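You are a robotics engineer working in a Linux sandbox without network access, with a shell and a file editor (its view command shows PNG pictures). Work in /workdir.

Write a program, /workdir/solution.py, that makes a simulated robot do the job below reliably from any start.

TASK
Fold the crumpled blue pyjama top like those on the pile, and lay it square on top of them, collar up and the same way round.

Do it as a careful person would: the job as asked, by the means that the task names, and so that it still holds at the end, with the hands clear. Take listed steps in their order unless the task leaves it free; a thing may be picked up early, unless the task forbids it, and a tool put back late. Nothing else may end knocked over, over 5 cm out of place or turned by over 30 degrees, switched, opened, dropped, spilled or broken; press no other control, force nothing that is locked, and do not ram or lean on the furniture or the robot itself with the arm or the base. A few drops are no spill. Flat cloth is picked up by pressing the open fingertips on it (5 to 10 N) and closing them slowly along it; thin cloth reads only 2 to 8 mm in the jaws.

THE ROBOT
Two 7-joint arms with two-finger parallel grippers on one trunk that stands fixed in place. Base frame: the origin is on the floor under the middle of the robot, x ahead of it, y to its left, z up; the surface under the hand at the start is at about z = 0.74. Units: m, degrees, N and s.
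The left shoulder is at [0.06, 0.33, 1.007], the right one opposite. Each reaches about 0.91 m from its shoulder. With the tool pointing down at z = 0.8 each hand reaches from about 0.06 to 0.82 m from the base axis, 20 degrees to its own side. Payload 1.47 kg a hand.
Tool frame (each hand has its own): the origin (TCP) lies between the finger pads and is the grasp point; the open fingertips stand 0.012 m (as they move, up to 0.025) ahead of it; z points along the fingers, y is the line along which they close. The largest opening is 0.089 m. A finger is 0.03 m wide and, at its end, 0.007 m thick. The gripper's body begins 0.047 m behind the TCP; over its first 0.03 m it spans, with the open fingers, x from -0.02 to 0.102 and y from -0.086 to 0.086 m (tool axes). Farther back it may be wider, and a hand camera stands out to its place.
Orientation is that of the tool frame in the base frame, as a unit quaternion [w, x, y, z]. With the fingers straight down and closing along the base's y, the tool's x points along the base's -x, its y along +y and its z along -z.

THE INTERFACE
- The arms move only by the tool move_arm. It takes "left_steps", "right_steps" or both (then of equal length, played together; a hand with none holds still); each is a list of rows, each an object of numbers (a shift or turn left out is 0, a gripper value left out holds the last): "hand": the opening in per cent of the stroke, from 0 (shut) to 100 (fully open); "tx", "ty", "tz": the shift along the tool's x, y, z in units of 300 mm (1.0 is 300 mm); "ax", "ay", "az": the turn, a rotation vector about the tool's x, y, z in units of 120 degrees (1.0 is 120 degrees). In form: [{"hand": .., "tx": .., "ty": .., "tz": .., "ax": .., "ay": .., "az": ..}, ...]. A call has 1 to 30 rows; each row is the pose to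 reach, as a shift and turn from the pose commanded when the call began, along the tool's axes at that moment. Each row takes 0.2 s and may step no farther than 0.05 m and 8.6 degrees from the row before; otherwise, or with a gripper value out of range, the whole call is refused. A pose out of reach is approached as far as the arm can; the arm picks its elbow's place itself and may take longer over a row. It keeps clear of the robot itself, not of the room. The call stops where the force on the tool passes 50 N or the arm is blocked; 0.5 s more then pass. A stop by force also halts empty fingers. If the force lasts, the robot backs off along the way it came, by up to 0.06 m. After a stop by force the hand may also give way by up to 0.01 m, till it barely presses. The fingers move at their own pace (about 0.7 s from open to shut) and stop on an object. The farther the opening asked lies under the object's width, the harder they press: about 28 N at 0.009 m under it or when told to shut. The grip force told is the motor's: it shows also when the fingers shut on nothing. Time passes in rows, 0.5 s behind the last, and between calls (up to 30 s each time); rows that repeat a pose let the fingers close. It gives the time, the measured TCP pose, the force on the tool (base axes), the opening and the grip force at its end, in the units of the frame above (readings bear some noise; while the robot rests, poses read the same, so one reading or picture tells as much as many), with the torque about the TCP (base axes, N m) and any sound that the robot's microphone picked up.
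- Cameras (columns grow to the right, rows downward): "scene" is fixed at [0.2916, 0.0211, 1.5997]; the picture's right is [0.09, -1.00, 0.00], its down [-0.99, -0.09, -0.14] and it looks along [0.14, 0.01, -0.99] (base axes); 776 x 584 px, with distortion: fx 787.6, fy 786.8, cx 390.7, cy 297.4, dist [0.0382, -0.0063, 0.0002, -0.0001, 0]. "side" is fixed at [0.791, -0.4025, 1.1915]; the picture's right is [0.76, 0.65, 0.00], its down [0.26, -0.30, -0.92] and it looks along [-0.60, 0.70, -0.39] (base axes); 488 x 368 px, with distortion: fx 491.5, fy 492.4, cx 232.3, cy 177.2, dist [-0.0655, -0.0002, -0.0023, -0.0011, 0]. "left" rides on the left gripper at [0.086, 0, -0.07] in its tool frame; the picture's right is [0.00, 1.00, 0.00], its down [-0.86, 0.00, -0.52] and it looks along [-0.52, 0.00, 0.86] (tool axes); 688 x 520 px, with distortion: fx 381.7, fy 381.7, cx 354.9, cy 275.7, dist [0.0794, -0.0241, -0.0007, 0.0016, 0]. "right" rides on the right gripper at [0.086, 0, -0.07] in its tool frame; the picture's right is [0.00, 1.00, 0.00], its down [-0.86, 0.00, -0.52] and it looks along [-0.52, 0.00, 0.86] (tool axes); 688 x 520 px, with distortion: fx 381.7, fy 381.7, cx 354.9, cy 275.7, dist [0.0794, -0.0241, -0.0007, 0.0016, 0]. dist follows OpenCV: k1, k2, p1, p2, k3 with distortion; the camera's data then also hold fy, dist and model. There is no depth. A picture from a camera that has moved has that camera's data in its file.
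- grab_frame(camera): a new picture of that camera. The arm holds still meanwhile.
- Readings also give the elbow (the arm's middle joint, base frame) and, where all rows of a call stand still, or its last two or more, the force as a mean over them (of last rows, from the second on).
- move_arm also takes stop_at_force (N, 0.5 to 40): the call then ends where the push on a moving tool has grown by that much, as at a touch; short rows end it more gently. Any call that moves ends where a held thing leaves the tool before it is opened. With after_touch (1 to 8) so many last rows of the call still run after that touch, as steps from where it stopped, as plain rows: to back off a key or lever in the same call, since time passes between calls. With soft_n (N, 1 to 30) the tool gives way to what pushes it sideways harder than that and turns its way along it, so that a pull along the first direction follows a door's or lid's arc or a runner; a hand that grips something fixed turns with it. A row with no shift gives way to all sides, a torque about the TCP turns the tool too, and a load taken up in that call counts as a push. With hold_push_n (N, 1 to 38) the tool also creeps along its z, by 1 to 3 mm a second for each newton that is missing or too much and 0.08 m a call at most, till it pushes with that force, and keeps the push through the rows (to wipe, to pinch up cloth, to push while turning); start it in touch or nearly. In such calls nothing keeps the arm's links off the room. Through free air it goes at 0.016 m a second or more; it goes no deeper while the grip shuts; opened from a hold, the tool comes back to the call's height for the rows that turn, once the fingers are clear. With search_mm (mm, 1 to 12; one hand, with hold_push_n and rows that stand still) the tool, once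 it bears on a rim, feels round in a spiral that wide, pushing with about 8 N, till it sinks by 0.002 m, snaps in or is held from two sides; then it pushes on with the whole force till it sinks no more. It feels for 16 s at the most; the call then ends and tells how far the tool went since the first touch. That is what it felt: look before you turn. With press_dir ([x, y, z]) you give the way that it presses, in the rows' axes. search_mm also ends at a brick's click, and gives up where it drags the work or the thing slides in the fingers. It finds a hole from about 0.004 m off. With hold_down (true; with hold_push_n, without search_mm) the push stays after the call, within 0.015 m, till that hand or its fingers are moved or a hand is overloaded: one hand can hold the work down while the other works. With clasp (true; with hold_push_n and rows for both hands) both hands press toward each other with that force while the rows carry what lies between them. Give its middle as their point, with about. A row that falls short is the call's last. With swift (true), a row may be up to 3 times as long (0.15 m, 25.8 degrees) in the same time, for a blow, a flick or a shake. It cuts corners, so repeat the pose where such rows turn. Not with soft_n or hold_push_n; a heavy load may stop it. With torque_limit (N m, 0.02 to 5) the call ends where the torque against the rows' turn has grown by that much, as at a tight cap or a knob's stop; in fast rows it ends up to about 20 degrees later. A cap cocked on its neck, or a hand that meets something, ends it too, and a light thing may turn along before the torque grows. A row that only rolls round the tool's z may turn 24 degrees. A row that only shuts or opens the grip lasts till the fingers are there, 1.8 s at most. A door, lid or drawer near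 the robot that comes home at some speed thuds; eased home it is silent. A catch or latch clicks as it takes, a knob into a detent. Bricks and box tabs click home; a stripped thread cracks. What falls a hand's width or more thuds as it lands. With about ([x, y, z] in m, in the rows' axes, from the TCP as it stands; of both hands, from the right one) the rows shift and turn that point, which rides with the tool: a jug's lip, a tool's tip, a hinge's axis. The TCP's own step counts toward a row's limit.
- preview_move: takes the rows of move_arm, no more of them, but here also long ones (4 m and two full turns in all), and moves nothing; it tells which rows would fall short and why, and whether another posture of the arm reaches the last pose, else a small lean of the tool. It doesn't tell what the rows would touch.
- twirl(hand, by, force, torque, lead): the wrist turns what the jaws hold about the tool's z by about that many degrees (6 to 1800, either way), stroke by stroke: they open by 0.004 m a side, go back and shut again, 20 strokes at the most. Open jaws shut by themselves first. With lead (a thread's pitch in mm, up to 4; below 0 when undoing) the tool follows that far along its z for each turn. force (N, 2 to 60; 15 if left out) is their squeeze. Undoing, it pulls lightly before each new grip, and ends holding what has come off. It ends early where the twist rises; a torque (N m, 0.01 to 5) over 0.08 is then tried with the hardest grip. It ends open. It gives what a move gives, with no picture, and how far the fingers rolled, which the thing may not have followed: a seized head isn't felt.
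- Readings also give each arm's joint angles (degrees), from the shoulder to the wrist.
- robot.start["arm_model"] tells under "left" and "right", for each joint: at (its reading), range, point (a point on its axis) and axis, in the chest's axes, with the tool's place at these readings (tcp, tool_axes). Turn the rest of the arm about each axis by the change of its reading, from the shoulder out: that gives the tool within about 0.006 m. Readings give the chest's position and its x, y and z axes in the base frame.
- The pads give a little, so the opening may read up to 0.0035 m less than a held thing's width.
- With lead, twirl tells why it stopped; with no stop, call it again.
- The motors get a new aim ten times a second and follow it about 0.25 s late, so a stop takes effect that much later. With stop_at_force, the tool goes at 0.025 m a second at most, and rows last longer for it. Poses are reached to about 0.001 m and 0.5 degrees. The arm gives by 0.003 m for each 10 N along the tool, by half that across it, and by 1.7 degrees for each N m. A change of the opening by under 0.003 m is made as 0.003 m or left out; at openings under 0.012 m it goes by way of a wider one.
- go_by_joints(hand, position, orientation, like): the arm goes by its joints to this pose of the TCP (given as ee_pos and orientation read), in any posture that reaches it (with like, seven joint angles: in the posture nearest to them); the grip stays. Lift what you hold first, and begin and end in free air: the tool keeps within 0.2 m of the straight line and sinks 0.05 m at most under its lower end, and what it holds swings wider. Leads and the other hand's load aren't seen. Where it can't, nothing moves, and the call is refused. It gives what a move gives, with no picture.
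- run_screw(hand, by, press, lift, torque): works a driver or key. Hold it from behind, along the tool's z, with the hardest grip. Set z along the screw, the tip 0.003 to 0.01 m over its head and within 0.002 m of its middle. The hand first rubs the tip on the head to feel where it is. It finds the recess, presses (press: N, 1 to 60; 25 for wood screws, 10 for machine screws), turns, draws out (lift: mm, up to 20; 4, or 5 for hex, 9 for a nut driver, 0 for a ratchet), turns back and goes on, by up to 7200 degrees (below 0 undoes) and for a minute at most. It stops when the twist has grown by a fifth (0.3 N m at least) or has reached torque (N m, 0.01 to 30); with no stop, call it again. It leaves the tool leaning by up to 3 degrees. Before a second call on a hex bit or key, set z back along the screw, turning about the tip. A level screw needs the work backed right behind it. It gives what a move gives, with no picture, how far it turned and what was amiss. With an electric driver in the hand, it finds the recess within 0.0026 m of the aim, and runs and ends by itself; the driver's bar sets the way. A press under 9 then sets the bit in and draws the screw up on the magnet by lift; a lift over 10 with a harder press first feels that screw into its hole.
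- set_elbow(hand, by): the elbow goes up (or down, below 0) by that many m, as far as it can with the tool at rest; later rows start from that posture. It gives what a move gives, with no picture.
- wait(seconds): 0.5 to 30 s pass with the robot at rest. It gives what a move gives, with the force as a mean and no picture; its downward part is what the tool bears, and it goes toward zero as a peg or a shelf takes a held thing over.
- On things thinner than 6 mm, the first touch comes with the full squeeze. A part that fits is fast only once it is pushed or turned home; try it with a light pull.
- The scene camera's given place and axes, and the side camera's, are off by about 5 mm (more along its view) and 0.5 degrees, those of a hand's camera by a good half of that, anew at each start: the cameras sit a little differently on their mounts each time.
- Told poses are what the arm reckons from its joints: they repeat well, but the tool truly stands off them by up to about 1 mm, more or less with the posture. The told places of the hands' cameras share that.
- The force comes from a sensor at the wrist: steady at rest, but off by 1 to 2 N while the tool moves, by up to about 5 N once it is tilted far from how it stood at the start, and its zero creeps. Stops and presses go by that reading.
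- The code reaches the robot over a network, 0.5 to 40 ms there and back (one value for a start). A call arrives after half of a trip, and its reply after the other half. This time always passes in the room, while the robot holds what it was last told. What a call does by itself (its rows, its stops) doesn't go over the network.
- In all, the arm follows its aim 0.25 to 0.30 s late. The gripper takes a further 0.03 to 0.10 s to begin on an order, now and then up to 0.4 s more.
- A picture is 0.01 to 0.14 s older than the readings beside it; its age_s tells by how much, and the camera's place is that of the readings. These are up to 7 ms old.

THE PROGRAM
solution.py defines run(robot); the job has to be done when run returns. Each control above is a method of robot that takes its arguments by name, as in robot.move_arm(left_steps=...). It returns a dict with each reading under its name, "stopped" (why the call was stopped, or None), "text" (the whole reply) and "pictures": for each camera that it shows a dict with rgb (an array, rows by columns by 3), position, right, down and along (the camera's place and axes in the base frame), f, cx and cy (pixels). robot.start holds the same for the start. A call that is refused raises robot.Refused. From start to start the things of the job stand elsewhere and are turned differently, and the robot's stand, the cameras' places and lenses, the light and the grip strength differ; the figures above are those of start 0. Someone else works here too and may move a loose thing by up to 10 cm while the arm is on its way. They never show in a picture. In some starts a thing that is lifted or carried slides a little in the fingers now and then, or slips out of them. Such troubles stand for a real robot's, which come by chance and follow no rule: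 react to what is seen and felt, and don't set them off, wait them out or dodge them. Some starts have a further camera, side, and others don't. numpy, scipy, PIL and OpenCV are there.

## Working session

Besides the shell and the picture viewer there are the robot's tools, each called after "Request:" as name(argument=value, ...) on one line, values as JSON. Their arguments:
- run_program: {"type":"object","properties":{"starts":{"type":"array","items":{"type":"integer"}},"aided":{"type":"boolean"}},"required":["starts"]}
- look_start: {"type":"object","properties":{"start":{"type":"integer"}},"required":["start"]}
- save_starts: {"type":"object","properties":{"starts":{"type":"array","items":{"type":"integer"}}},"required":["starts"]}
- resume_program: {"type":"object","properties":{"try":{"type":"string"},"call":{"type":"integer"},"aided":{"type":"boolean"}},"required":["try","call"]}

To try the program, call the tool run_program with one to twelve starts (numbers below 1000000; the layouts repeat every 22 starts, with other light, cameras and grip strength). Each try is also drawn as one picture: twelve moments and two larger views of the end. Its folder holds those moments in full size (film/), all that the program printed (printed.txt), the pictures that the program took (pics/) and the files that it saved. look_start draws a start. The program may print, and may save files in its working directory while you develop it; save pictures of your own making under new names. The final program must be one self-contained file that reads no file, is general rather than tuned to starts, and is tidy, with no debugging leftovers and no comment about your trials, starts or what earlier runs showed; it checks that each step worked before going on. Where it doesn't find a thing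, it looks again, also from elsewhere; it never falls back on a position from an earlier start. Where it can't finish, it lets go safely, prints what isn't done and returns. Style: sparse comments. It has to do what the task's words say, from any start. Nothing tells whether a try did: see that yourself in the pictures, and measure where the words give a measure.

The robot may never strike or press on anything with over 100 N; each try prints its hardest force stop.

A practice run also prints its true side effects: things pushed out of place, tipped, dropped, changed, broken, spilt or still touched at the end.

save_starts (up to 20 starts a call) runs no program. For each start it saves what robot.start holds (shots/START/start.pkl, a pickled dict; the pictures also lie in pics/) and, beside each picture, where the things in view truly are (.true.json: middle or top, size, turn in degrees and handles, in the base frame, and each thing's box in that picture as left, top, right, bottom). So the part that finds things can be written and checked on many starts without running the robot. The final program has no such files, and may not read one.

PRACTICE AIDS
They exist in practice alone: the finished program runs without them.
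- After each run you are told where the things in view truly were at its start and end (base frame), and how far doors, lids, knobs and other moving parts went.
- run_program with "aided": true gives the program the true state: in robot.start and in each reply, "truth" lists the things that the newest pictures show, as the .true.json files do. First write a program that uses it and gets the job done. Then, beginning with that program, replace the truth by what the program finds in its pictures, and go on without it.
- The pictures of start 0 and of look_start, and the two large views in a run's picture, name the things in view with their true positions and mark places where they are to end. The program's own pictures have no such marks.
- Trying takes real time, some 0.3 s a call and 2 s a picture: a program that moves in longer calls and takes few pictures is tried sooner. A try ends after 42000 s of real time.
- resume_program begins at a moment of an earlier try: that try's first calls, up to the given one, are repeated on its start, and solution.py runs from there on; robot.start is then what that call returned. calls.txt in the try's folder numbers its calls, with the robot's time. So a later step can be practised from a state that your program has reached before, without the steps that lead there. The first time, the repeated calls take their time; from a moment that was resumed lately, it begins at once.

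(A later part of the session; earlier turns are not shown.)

View /workdir/view/a.png

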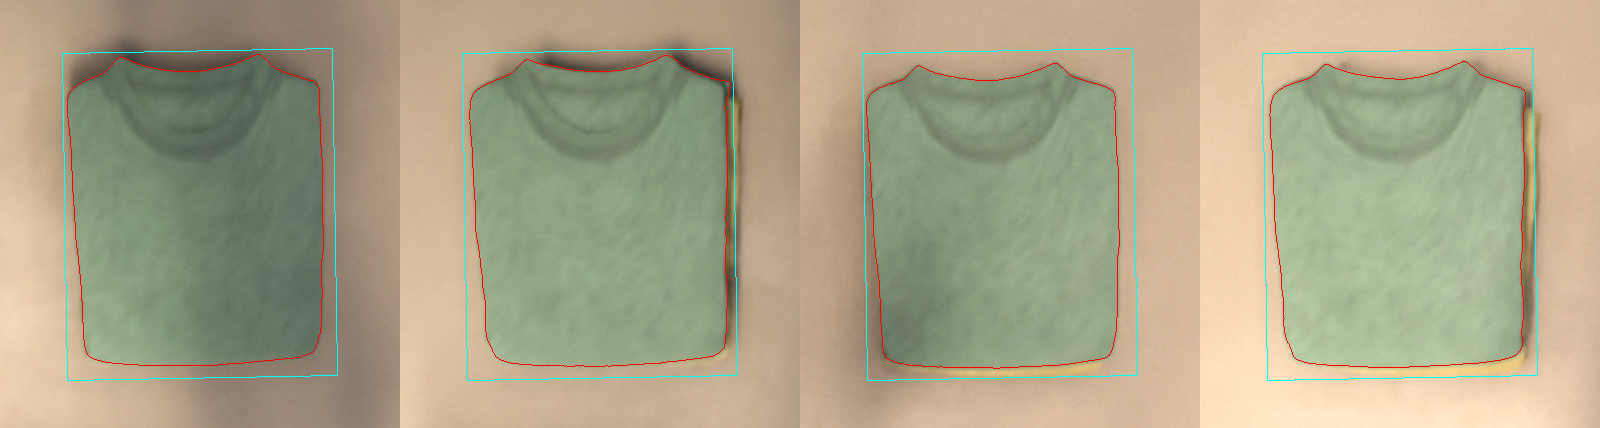

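View /workdir/view/b.png

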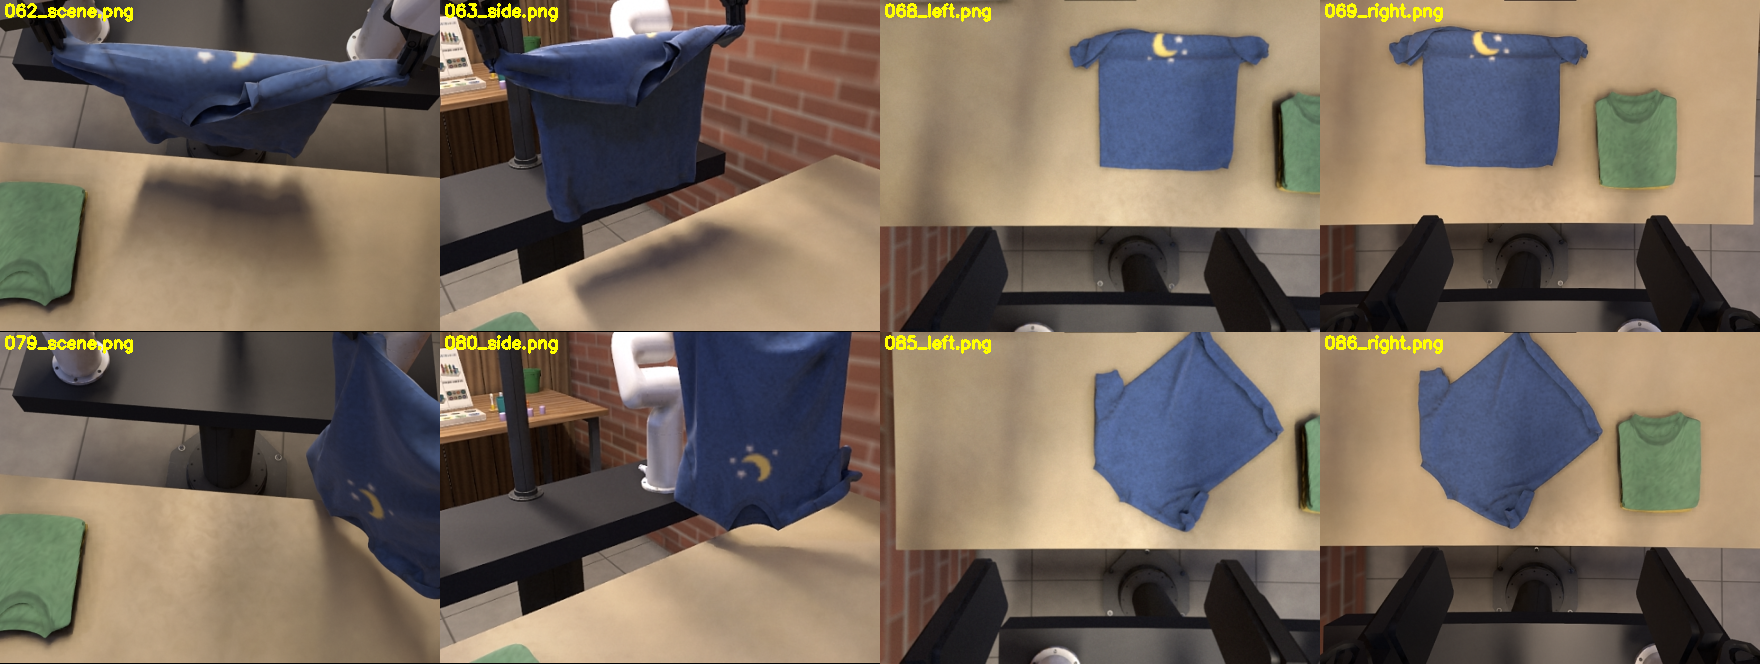

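```bash
cd /workdir; ls; wc -l src/*.py dev/*.py; cat build.sh; cat src/a_head.py src/b_arms.py
```

```text
build.sh
dev
mock
pics
runs
shots
solution.py
src
start0
view
    66 src/a_head.py
   259 src/b_arms.py
   199 src/c_sight.py
   102 src/d_shirt.py
   133 src/e_eyes.py
   244 src/f_hands.py
   209 src/g_job.py
    99 dev/base.py
     8 dev/brief.py
    16 dev/data.py
   141 dev/debug.py
    18 dev/e1.py
    53 dev/e2.py
     6 dev/ids.py
    43 dev/kin.py
    15 dev/maps.py
   195 dev/mock.py
     3 dev/ms.py
   141 dev/prim.py
    15 dev/runmock.py
    12 dev/sheet.py
    10 dev/show.py
    17 dev/t_fit.py
    13 dev/t_seg.py
    26 dev/tools.py
    24 dev/tr.py
    11 dev/v1.py
   114 dev/x1.py
  2192 total
#!/bin/bash
# build.sh OUT [extra dev files]
out=$1; shift
cat /workdir/src/[a-z]_*.py "$@" > $out
"""Spread a crumpled top, fold it like those on the pile and lay it on them.

A hand pose is [x, y, z, yaw, lean_x, lean_y]: the place of the shut fingertips,
the heading of the camera's side, and the way the fingers lean (degrees).
"""
import collections
import itertools
import math

import cv2
import numpy as np
from scipy import ndimage, stats
from scipy.spatial.transform import Rotation

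HANDS = ('left', 'right')
SIDE = {'left': 1, 'right': -1}
TIP = 0.025
STROKE = 0.089
TABLE_HEIGHT = 0.74


class Trouble(Exception):
    """A step failed; the job goes on from a new look."""


class GiveUp(Exception):
    """The job can't be finished."""


def unit(v):
    v = np.asarray(v, float)
    return v / np.maximum(np.linalg.norm(v, axis=-1, keepdims=True), 1e-9)


def length(v):
    return np.linalg.norm(v, axis=-1)


def across(v):
    return np.stack([-v[..., 1], v[..., 0]], -1)


def heading(v):
    return np.degrees(np.arctan2(v[..., 1], v[..., 0]))


def way(degrees):
    return np.stack([np.cos(np.radians(degrees)), np.sin(np.radians(degrees))], -1)


def dot(a, b):
    return (a * b).sum(-1)


def turned(points, degrees):
    u = way(degrees)
    return points[..., :1] * u + points[..., 1:] * across(u)


def excess(value, scale):
    return (np.maximum(value, 0) / scale) ** 2


def wrap(degrees, period=360):
    return (degrees + period / 2) % period - period / 2


# ---------------------------------------------------------------- arms

UPPER_ARM, FOREARM, WRIST_OFFSET, HAND_LENGTH = 0.298, 0.351, 0.076, 0.272
HAND_BALLS = np.array([[0, 0, -0.025, 0.028], [0, 0.035, -0.09, 0.04], [0, -0.035, -0.09, 0.04],
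                       [-0.01, 0, -0.135, 0.06], [0.095, 0, -0.11, 0.028], [0, 0, -0.2, 0.05],
                       [0, 0, -0.27, 0.058]])
ARM_RADII = np.r_[HAND_BALLS[:, 3], 0.072, 0.055, 0.055, 0.06, 0.072]
YAW_RANGE = 150


def tool_axes(poses):
    poses = np.atleast_2d(poses)
    lean = Rotation.from_rotvec(np.c_[poses[:, 5], -poses[:, 4], np.zeros(len(poses))], degrees=True)
    return (lean * Rotation.from_euler('z', poses[:, 3:4], degrees=True)).as_matrix() * [1, -1, -1]


def lean_axis(poses):
    angle = np.radians(length(poses[:, 4:]))[:, None]
    return np.c_[unit(poses[:, 4:]) * np.sin(angle), -np.cos(angle)]


def shifted(pose, xy=(0.0, 0.0), z=0.0):
    return pose + np.r_[xy, z, 0, 0, 0]


def tip_retreat(gap):
    return 0.013 * (gap / STROKE) ** 2


def overhang(pose, gap):
    """How far the lowest corner of the fingers lies under the pose's point."""
    rise = abs(tool_axes(pose)[0, 2])
    return rise @ [0.015, gap / 2 + 0.007, -tip_retreat(gap)]


class Arms:
    """Reach, clearance and motion of the two arms."""

    def __init__(self, robot):
        self.robot = robot
        self.state = dict(robot.start)
        self.shoulder = {'left': np.array([0.06, 0.33, 1.007]), 'right': np.array([0.06, -0.33, 1.007])}

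    def bearing(self, hand, points):
        return heading(np.asarray(points)[..., :2] - self.shoulder[hand][:2])

    def pose(self, hand):
        w, x, y, z = self.state[hand + '_orientation']
        axes = Rotation.from_quat([x, y, z, w]).as_matrix()
        tip = np.array(self.state[hand + '_ee_pos']) + TIP * axes[:, 2]
        lean = unit(axes[:2, 2]) * math.degrees(math.acos(min(1.0, -axes[2, 2])))
        yaw = heading((tool_axes(np.r_[tip, 0, lean])[0].T @ axes)[:2, 0] * [1, -1])
        wound = self.bearing(hand, tip) + SIDE[hand] * self.state[hand + '_joint angles'][6]
        return np.r_[tip, wound + wrap(yaw - wound), lean]

    def gap(self, hand):
        return self.state[hand + '_finger_gap']

    def force(self, hand):
        return np.array(self.state[hand + '_ft_force'])

    def wrist(self, hand, poses):
        axis = lean_axis(poses)
        flange = poses[:, :3] - HAND_LENGTH * axis
        out = unit((flange - self.shoulder[hand]) * [1, 1, 0])
        return flange - WRIST_OFFSET * unit(out - dot(out, axis)[:, None] * axis)

    def extension(self, hand, poses):
        """The wrist's distance from the shoulder, and how far out it stands."""
        chord = self.wrist(hand, poses) - self.shoulder[hand]
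        return length(chord), dot(chord[:, :2], way(self.bearing(hand, poses)))

    def reaches(self, hand, poses):
        poses = np.atleast_2d(poses)
        span, out = self.extension(hand, poses)
        return (span < 0.638) & (out > 0.15) & (abs(poses[:, 3] - self.bearing(hand, poses)) < YAW_RANGE)

    def strain(self, hand, points, z):
        """A rough cost of having the hand at the points."""
        radius = length(points - self.shoulder[hand][:2])
        most = np.interp(z, [0.74, 1.0, 1.2, 1.3], [0.85, 0.88, 0.84, 0.78])
        return (excess(radius - most + 0.16, 0.1) + excess(0.34 - radius, 0.06)
                + 50 * ((radius > most) | (points[..., 0] < 0.22)))

    def pair_strain(self, left, right, z):
        """A rough cost of having both hands at the points, each beside the other's arm."""
        cost = self.strain('left', left, z) + self.strain('right', right, z)
        for hand, own, other in (('left', left, right), ('right', right, left)):
            arm, apart = unit(own - self.shoulder[hand][:2]), other - own
            beside = np.where(dot(apart, arm) > 0, length(apart), -SIDE[hand] * dot(apart, across(arm)))
            cost = cost + excess(np.minimum(0.25, length(apart)) - beside, 0.05)
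        return cost

    def leaned(self, hand, poses):
        """The poses, leaning outward or inward as far as the arm's reach needs."""
        poses = np.array(np.atleast_2d(poses), float)
        outward = way(self.bearing(hand, poses))
        for _ in range(50):
            span, out = self.extension(hand, poses)
            far = (span > 0.63) & (length(poses[:, 4:]) < np.where(poses[:, 2] > 0.9, 70, 52))
            near = (out < 0.18) & (dot(poses[:, 4:], outward) > -25)
            if not (far | near).any():
                break
            poses[:, 4:] += 1.5 * outward * (far * 1.0 - near)[:, None]
        return poses

    def balls(self, hand, poses):
        poses = np.atleast_2d(poses)
        wrist = self.wrist(hand, poses)
        chord = wrist - self.shoulder[hand]
        span = np.clip(length(chord), 0.1, UPPER_ARM + FOREARM - 1e-3)[:, None]
        chord = unit(chord)
        along = (UPPER_ARM ** 2 - FOREARM ** 2 + span ** 2) / (2 * span)
        up = unit([0, 0, 1] - chord[:, 2:] * chord)
        elbow = self.shoulder[hand] + along * chord + np.sqrt(np.maximum(UPPER_ARM ** 2 - along ** 2, 0)) * up
        forearm = wrist[:, None] + np.linspace(0, 1, 5)[:, None] * (elbow - wrist)[:, None]
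        tool = poses[:, None, :3] + np.einsum('nij,kj->nki', tool_axes(poses), HAND_BALLS[:, :3])
        return np.concatenate([tool, forearm], 1)

    def clearance(self, poses):
        """The least room between the arms; a hand without poses stays where it is."""
        a, b = (self.balls(h, poses[h] if h in poses else self.pose(h)) for h in HANDS)
        return (length(a[:, :, None] - b[:, None]) - ARM_RADII[:, None] - ARM_RADII).min()

    def trace(self, keys, begin=None, step=0.045):
        """Poses, row by row, along the straight legs between the key poses."""
        keys = {h: np.vstack([begin[h] if begin else self.pose(h), k]) for h, k in keys.items()}
        count = min(len(k) for k in keys.values())
        ticks = np.linspace(0, count - 1, 16 * (count - 1) + 1)
        fine = {h: self.leaned(h, np.c_[[np.interp(ticks, range(count), c) for c in k.T]].T)
                for h, k in keys.items()}
        effort = np.zeros(len(ticks) - 1)
        for h, poses in fine.items():
            extra = poses - np.c_[[np.interp(ticks, range(count), c) for c in keys[h].T]].T
            poses -= extra[0] * np.maximum(0, 1 - ticks)[:, None]
            change = np.diff(poses, axis=0)
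            turn = np.hypot(change[:, 3], length(change[:, 4:]))
            effort = np.maximum(effort, np.maximum(length(change[:, :3]) / step, turn / 7.5))
        spent = np.r_[0, np.cumsum(effort + 1e-6)]
        marks = np.concatenate([np.linspace(a, b, max(1, math.ceil(b - a - 0.05)) + 1)[1:]
                                for a, b in zip(spent[:-1:16], spent[16::16])])
        return {h: np.c_[[np.interp(marks, spent, c) for c in poses.T]].T for h, poses in fine.items()}

    def feasible(self, rows, idle=None):
        return (all(self.reaches(h, poses).all() for h, poses in rows.items())
                and self.clearance({**(idle or {}), **rows}) > 0.012)

    def play(self, rows, gaps=None, **options):
        """Send poses row by row, with one opening or one for each row."""
        count = len(next(iter(rows.values())))
        for first in range(0, count, 30):
            steps = {}
            for hand, poses in rows.items():
                now = self.pose(hand)
                axes = tool_axes(now)[0]
                part = np.array(poses[first:first + 30])
                aims = tool_axes(part)
                shifts = (part[:, :3] - TIP * aims[:, :, 2] - now[:3] + TIP * axes[:, 2]) @ axes
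                turns = Rotation.from_matrix(axes.T @ aims).as_rotvec(degrees=True)
                values, last = np.c_[shifts / 0.3, turns / 120], np.zeros(6)
                for row in values:
                    change = row - last
                    last += change / max(1, length(change[:3]) * 0.3 / 0.049, length(change[3:]) * 120 / 8.4)
                    row[:] = last
                steps[hand + '_steps'] = [dict(zip(('tx', 'ty', 'tz', 'ax', 'ay', 'az'), row))
                                          for row in values.tolist()]
                if gaps is not None:
                    for row, gap in zip(steps[hand + '_steps'], np.broadcast_to(gaps, count)[first:]):
                        row['hand'] = min(100.0, 100 * float(gap) / STROKE)
            self.state = self.robot.move_arm(**steps, **options)
            if self.state['stopped'] and 'stop_at_force' not in options:
                raise Trouble(self.state['stopped'])

    def move(self, keys, gaps=None, step=0.045, **options):
        self.play(self.trace(keys, step=step), gaps, **options)

    def travel(self, goals, gaps=None):
        """Move through free air: together, else in turn, if need be by way of the parking places."""
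        least = min(0.012, self.clearance({}) - 0.003)
        parked = {h: [self.parked(h)] for h in HANDS}
        above = {h: [shifted(keys[0], z=0.12), *keys] for h, keys in goals.items()}
        for ahead, goal in itertools.product(([], [parked], *([{h: parked[h]}] for h in HANDS)), (goals, above)):
            for order in ([goal], *([{h: goal[h]} for h in hands] for hands in itertools.permutations(goal))):
                at, moves = {h: self.pose(h) for h in HANDS}, []
                for keys in ahead + order:
                    moves.append(self.trace(keys, at))
                    if self.clearance({**at, **moves[-1]}) <= least:
                        break
                    at.update({h: rows[-1] for h, rows in moves[-1].items()})
                else:
                    for rows in moves:
                        self.play(rows, gaps)
                    return
        raise Trouble('the arms are in each other\'s way')

    def parked(self, hand):
        return np.array([0.4, SIDE[hand] * 0.38, 1.15, 0, 10, 0])

    def unwind(self, hand, pose):
        """Go to the pose with the elbow up and the wrist far from its limits."""
        pose = self.leaned(hand, pose)[0]
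        axes = tool_axes(pose)[0]
        x, y, z, w = Rotation.from_matrix(axes).as_quat().tolist()
        bearing = float(self.bearing(hand, pose))
        like = [-SIDE[hand] * bearing, -10, 0, 95, 0, 65, SIDE[hand] * float(pose[3] - bearing)]
        try:
            self.state = self.robot.go_by_joints(hand=hand, position=(pose[:3] - TIP * axes[:, 2]).tolist(),
                                                 orientation=[w, x, y, z], like=like)
        except self.robot.Refused:
            self.travel({hand: [pose]})

    def elbow_astray(self, hand):
        return length(self.balls(hand, self.pose(hand))[0, -1] - self.state[hand + '_elbow']) > 0.09

    def grip_choices(self, hand, point, closing, care, later):
        """Poses for a pinch at the point with their costs, cheapest first.

        The jaws should close along `closing`; `later` is where the hand goes next and how far it turns.
        """
        bearing = self.bearing(hand, point)
        yaws = heading(closing) + 90 + np.arange(-450, 450, 15.0)
        yaws = yaws[abs(yaws - bearing) < YAW_RANGE - 8]
        yaw, pitch = (g.ravel() for g in np.meshgrid(yaws, np.arange(-35, 51, 5.0)))
        poses = np.c_[np.tile(point, (len(yaw), 1)), yaw, way(yaw) * pitch[:, None]]
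        twist = abs(yaw + later[1] - self.bearing(hand, later[0]))
        cost = (care * (wrap(yaw - heading(closing) - 90, 180) / 30) ** 2 + (pitch / 28) ** 2
                + 0.4 * ((yaw - bearing) / 90) ** 2 + 0.4 * (twist / 90) ** 2 + excess(twist - YAW_RANGE + 10, 15))
        good = self.reaches(hand, poses) & self.reaches(hand, shifted(poses, z=0.05))
        order = np.argsort(cost[good])
        return poses[good][order], cost[good][order]

    def grips(self, choices, limit=6):
        """The cheapest unlike sets of pinch poses, with their costs, that keep the hands apart."""
        if not all(len(cost) for _, cost in choices.values()):
            return []
        if len(choices) == 1:
            (hand, (poses, cost)), = choices.items()
            ranked = ((c, {hand: p}) for p, c in zip(poses, cost))
        else:
            ranked = self.grip_pairs(*choices['left'], *choices['right'])
        found = []
        for cost, poses in ranked:
            if all(max(abs(poses[h][3:] - other[h][3:]).max() for h in poses) > 19 for _, other in found):
                found.append((cost, poses))
                if len(found) == limit:
                    break
        return found

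    def grip_pairs(self, left, left_cost, right, right_cost):
        a, b = self.balls('left', left[:120]), self.balls('right', right[:120])
        total = left_cost[:120, None] + right_cost[:120]
        order = np.argsort(total, axis=None)
        for batch in np.array_split(order, max(1, len(order) // 500)):
            i, j = np.unravel_index(batch, total.shape)
            room = (length(a[i][:, :, None] - b[j][:, None]) - ARM_RADII[:, None] - ARM_RADII).min((1, 2))
            for k in np.flatnonzero(room > 0.02):
                yield total[i[k], j[k]], {'left': left[i[k]], 'right': right[j[k]]}
```

```bash
cd /workdir; cat src/c_sight.py src/d_shirt.py
```

```text
# ---------------------------------------------------------------- pictures

CELL = 0.002
MAP_X, MAP_Y = np.arange(0.1, 1.15, CELL), np.arange(-1.1, 1.1, CELL)
HAND_CAMERA = np.array([0.086, 0.0, -0.07 - TIP])


def to_cells(points):
    """Base x, y -> column, row of the table map."""
    return (np.asarray(points)[..., ::-1] - [MAP_Y[0], MAP_X[0]]) / CELL


def from_cells(cells):
    return (np.asarray(cells, float) * CELL + [MAP_Y[0], MAP_X[0]])[..., ::-1]


def sample(layer, points, order=1):
    cells = to_cells(points)
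    return ndimage.map_coordinates(layer, [cells[..., 1], cells[..., 0]], order=order, mode='nearest')


def project(picture, points):
    offset = (points - picture['position']).astype(np.float32)
    depth = np.maximum(offset @ picture['along'].astype(np.float32), 1e-3)
    x, y = (offset @ picture[k].astype(np.float32) / depth for k in ('right', 'down'))
    k1, k2, p1, p2, k3 = map(float, picture.get('dist', np.zeros(5)))
    r2 = np.minimum(x * x + y * y, 2.0)
    gain = 1 + r2 * (k1 + r2 * (k2 + r2 * k3))
    u = picture['cx'] + picture['f'] * (x * gain + 2 * p1 * x * y + p2 * (r2 + 2 * x * x))
    v = picture['cy'] + picture.get('fy', picture['f']) * (y * gain + p1 * (r2 + 2 * y * y) + 2 * p2 * x * y)
    return u.astype(np.float32), v.astype(np.float32)


def unproject(picture, pixels, z):
    lens = np.array([[picture['f'], 0, picture['cx']], [0, picture.get('fy', picture['f']), picture['cy']], [0, 0, 1]])
    flat = cv2.undistortPoints(np.asarray(pixels, float).reshape(-1, 1, 2), lens,
                               np.asarray(picture.get('dist', np.zeros(5)), float))[:, 0]
    rays = picture['along'] + flat[:, :1] * picture['right'] + flat[:, 1:] * picture['down']
    return (picture['position'] + rays * (z - picture['position'][2]) / rays[:, 2:])[:, :2]


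def past_fingers(picture):
    """The pixels of a hand camera's picture that the open fingers leave free."""
    rows, columns = picture['rgb'].shape[:2]
    free = np.zeros((rows, columns), np.uint8)
    free[5:-3, 3:-3] = 1
    for side in (1, -1):
        edge = np.array([[0.32, 0.135], [0.255, 0.33], [0.34, 0.8], [1.2, 0.8], [0.52, 0.135]]) * [side, 1]
        cv2.fillPoly(free, [np.int32(edge * picture['f'] + [picture['cx'], picture['cy']])], 0)
    return free


def blueness(rgb):
    r, g, b = cv2.split(cv2.GaussianBlur(rgb.astype(np.float32), (0, 0), 0.8))
    return np.clip(0.5 + (b - 0.8 * r - 0.2 * g - 3) / (b + r + 14) * 4 - 0.1, 0, 1)


def greenness(rgb):
    r, g, b = cv2.split(cv2.GaussianBlur(rgb.astype(np.float32), (0, 0), 0.8))
    return np.clip(0.5 + (g - np.maximum(r, b) - 2) / (g + 14) * 6, 0, 1)


def plain(rgb):
    """One where the picture shows a warm, even surface."""
    soft = np.log(cv2.GaussianBlur(rgb.astype(np.float32), (0, 0), 1.5) + 12)
    slope = np.hypot(cv2.Sobel(soft, -1, 1, 0), cv2.Sobel(soft, -1, 0, 1)).max(2) / 8
    return ((slope < 0.011) & (soft[..., 0] > soft[..., 2])).astype(np.float32)


class Map:
    """Hand camera pictures laid on a level plane."""

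    def __init__(self, pictures, z):
        self.pictures = pictures
        plane = np.stack([*np.meshgrid(MAP_X, MAP_Y, indexing='ij'), np.full((len(MAP_X), len(MAP_Y)), z)], -1)
        self.lookups, self.weights = [], []
        for picture in pictures:
            lookup = project(picture, plane)
            steep = (picture['position'][2] - z) / length(plane - picture['position'])
            self.lookups.append(lookup)
            self.weights.append(cv2.remap(past_fingers(picture), *lookup, cv2.INTER_NEAREST) * steep ** 12)
        self.seen = sum(self.weights) > 0

    def layers(self, measure):
        return [cv2.remap(measure(p['rgb']), *lookup, cv2.INTER_LINEAR)
                for p, lookup in zip(self.pictures, self.lookups)]

    def layer(self, measure):
        return sum(w * part for w, part in zip(self.weights, self.layers(measure))) / (sum(self.weights) + 1e-12)


def grown(mask, by):
    """The mask widened by so many metres, or shrunk if below zero."""
    size = 2 * round(abs(by) / CELL) + 1
    disc = cv2.getStructuringElement(cv2.MORPH_ELLIPSE, (size, size))
    return (cv2.dilate if by > 0 else cv2.erode)(mask.astype(np.uint8), disc) > 0


def largest(mask):
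    labels, count = ndimage.label(mask)
    return labels == 1 + np.argmax(np.bincount(labels.ravel())[1:]) if count else mask


def solid(mask):
    return ndimage.binary_fill_holes(largest(grown(grown(grown(mask, -0.002), 0.006), -0.004)))


def resample(loop, spacing):
    loop = np.vstack([loop, loop[:1]])
    run = np.r_[0, np.cumsum(length(np.diff(loop, axis=0)))]
    marks = np.arange(0, run[-1], spacing)
    return np.c_[np.interp(marks, run, loop[:, 0]), np.interp(marks, run, loop[:, 1])]


def signed_distance(mask):
    mask = mask.astype(np.uint8)
    outside, inside = (cv2.distanceTransform(m, cv2.DIST_L2, 5) for m in (1 - mask, mask))
    return np.where(mask, 0.5 - inside, outside - 0.5) * CELL


class Blob:
    """A silhouette on the map; cloth that hangs over the table's brink is not part of it."""

    def __init__(self, mask, brink):
        self.mask, self.brink = mask, brink
        self.area = mask.sum() * CELL ** 2
        self.centre = from_cells(np.argwhere(mask).mean(0)[::-1])
        self.distance = signed_distance(mask)
        contour = max(cv2.findContours(mask.astype(np.uint8), cv2.RETR_EXTERNAL, cv2.CHAIN_APPROX_NONE)[0], key=len)
        smooth = ndimage.gaussian_filter1d(from_cells(contour[:, 0]), 1.0, axis=0, mode='wrap')
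        self.outline = resample(smooth, 0.003)

    def tips(self, arm=9):
        """Convex corners of the outline as (point, inward direction, angle), sharpest first."""
        before, after = (unit(np.roll(self.outline, k, 0) - self.outline) for k in (arm, -arm))
        inward = unit(before + after)
        angle = np.degrees(np.arccos(np.clip((before * after).sum(1), -1, 1)))
        angle[sample(self.distance, self.outline + 0.008 * inward) > 0] = 180
        sharpest = (angle == ndimage.minimum_filter1d(angle, 13, mode='wrap')) & (angle < 145)
        return sorted(((self.outline[i], inward[i], angle[i]) for i in np.flatnonzero(sharpest)), key=lambda t: t[2])

    def ends(self):
        """The two points of the outline that lie farthest apart."""
        apart = length(self.outline[:, None] - self.outline)
        return self.outline[list(np.unravel_index(np.argmax(apart), apart.shape))]

    def inward(self, point, reach=0.05):
        cloth = from_cells(np.argwhere(self.mask)[:, ::-1])
        return unit(cloth[length(cloth - point) < reach].mean(0) - point)

    def corner(self, guess, inward, within=0.045):
        """The outermost point of the outline near a guess."""
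        away = length(self.outline - guess)
        near = away < max(within, away.min() + 0.015)
        return self.outline[near][np.argmin((self.outline[near] - guess) @ inward + 0.25 * away[near])]

    def edge(self, origin, outward, span):
        """The straight line along the outline's side beyond a stretch through the origin: middle and normal."""
        along = across(outward)
        marks = np.linspace(-span / 2, span / 2, 25)
        rays = origin + marks[:, None, None] * along + np.arange(0, 0.35, 0.001)[:, None] * outward
        inside = sample(self.distance, rays) < 0
        reach = (inside * np.arange(inside.shape[1])).max(1) * 0.001
        slope, middle = stats.theilslopes(reach, marks, method='joint')[:2]
        return origin + middle * outward, unit(outward - slope * along)


class Box:
    """The rectangle of a folded top; its axis points to the collar."""

    def __init__(self, blob, axis):
        self.centre = blob.centre
        for _ in range(2):
            (left, left_way), (right, right_way) = (blob.edge(self.centre, s * across(axis), 0.12) for s in (1, -1))
            axis = unit(across(right_way - left_way))
            self.centre = (left + right) / 2
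        self.axis, self.width = axis, (left - right) @ across(axis)
        along = (blob.outline - self.centre) @ axis
        foot = (blob.edge(self.centre, -axis, 0.12)[0] - self.centre) @ axis
        self.length = along.max() - foot
        self.centre = self.centre + axis * (along.max() + foot) / 2
        self.fill = blob.area / (self.width * self.length)
        self.spill = (abs(self.own(blob.outline)) - [self.length / 2, self.width / 2]).max()

    def own(self, points):
        return turned(points - self.centre, -heading(self.axis))

    def place(self, along, aside=0.0):
        return self.centre + along * self.axis + aside * across(self.axis)


def collar_way(blob):
    """The way to a folded top's collar: the end of its long axis that has the emptier corners."""
    corners = cv2.boxPoints(cv2.minAreaRect(blob.outline.astype(np.float32)))
    axis = unit(max(np.diff(corners[:3], axis=0), key=length))
    empty = sample(blob.distance, corners) * np.sign((corners - blob.centre) @ axis)
    return axis * np.sign(empty.sum())


# ---------------------------------------------------------------- the top's pattern

HALF_PATTERN = np.array([[0, -0.215], [0.155, -0.215], [0.159, 0.044], [0.199, 0.038], [0.245, 0.12],
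                         [0.14, 0.18], [0.055, 0.215], [0, 0.203]])
PATTERN = np.vstack([HALF_PATTERN, HALF_PATTERN[-2:0:-1] * [-1, 1]])
PATTERN_RIM = resample(PATTERN, 0.025)
SPOTS = {(name, side): (HALF_PATTERN[corner] * [side, 1], unit(np.multiply(inward, [side, 1])))
         for side in (1, -1)
         for name, corner, inward in (('hem', 1, (-1, 1)), ('cuff', 4, (-1, -0.15)), ('shoulder', 5, (-0.4, -1)))}
UNFOLDED = 1.0


def pattern_layer():
    mask = np.zeros((501, 501), np.uint8)
    cv2.fillPoly(mask, [np.int32(np.round((PATTERN / CELL + 250) * 16))], 1, shift=4)
    return signed_distance(mask)


PATTERN_DISTANCE = pattern_layer()


def pattern_distance(points):
    cells = points / CELL + 250
    return ndimage.map_coordinates(PATTERN_DISTANCE, [cells[..., 1], cells[..., 0]], order=1, mode='nearest')


def mirrored(points, normal, offset):
    return points - 2 * (dot(points, normal) - offset)[..., None] * normal


def folded(points, normal, offset):
    return points - 2 * np.maximum(dot(points, normal) - offset, 0)[..., None] * normal


def misfits(guesses, blob, outline):
    """For rows of x, y, turn, heading and offset of a crease: how far pattern and silhouette stand apart."""
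    place, turn = guesses[:, None, :2], guesses[:, 2:3]
    normal, offset = way(guesses[:, 3:4]), guesses[:, 4:5]
    rim = place + turned(folded(PATTERN_RIM, normal, offset), turn)
    hanging = np.maximum(blob.brink + 0.006 - rim[..., 0], 0)
    rim[..., 0] += hanging
    outside = np.maximum(sample(blob.distance, rim), 0) + 0.03 * hanging
    points = turned(outline - place, -turn)
    layers = np.minimum(pattern_distance(points), pattern_distance(mirrored(points, normal, offset)))
    apart = np.maximum(layers, dot(points, normal) - offset)
    return np.c_[outside, np.where(outline[:, 0] < blob.brink + 0.008, np.maximum(apart, 0), apart)]


class Fit:
    """The pattern, flat or folded once, laid over a silhouette."""

    def __init__(self, blob, guesses):
        outline = resample(blob.outline, 0.018)
        steps = np.array([0.002, 0.002, 0.6, 0.6, 0.002])

        def loss(errors):
            return np.log1p((errors / 0.008) ** 2).mean(1)

        guesses = np.array(guesses, float)
        guesses = guesses[np.argsort(loss(misfits(guesses, blob, outline[::2])))[:30]]
        for _ in range(20):
            errors = misfits(guesses, blob, outline)
            slopes = np.stack([misfits(guesses + s, blob, outline) - errors for s in np.diag(steps)], -1)
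            weighted = (slopes / (1 + (errors[..., None] / 0.008) ** 2)).transpose(0, 2, 1)
            guesses -= np.linalg.solve(weighted @ slopes + 1e-6 * np.eye(5), weighted @ errors[..., None])[..., 0] * steps
        errors = misfits(guesses, blob, outline)
        best = np.argmin(loss(errors))
        x, y, self.turn, crease, self.offset = guesses[best]
        self.centre, self.normal = np.array([x, y]), way(crease)
        self.error = loss(errors)[best]
        self.worst = abs(errors[best]).max()

    @classmethod
    def flat(cls, blob):
        return cls(blob, [[*blob.centre, turn, 0, UNFOLDED] for turn in range(0, 360, 15)])

    @classmethod
    def creased(cls, blob):
        grid = np.stack(np.meshgrid(*[np.arange(-0.25, 0.25, 0.015)] * 2), -1).reshape(-1, 2)
        cloth = grid[pattern_distance(grid) < 0]
        guesses = []
        for crease, offset in itertools.product(range(-90, 270, 15), np.arange(0, 0.2, 0.03)):
            normal = way(crease)
            points = folded(cloth, normal, offset)
            twice = pattern_distance(mirrored(cloth, normal, offset)) < 0
            middle = np.average(points, 0, 1 / (1 + twice))
            guesses += [[*(blob.centre - turned(middle, turn)), turn, crease, offset] for turn in range(0, 360, 15)]
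        return cls(blob, guesses)

    def place(self, points):
        return self.centre + turned(folded(np.asarray(points, float), self.normal, self.offset), self.turn)

    def over(self, point):
        """Whether the point lies in the part that is turned over."""
        return point @ self.normal > self.offset

    def bare(self, point):
        """Whether the point can be pinched without the other part."""
        return (abs(point @ self.normal - self.offset) < 0.04
                or pattern_distance(mirrored(point, self.normal, self.offset)[None])[0] > 0.015)
```

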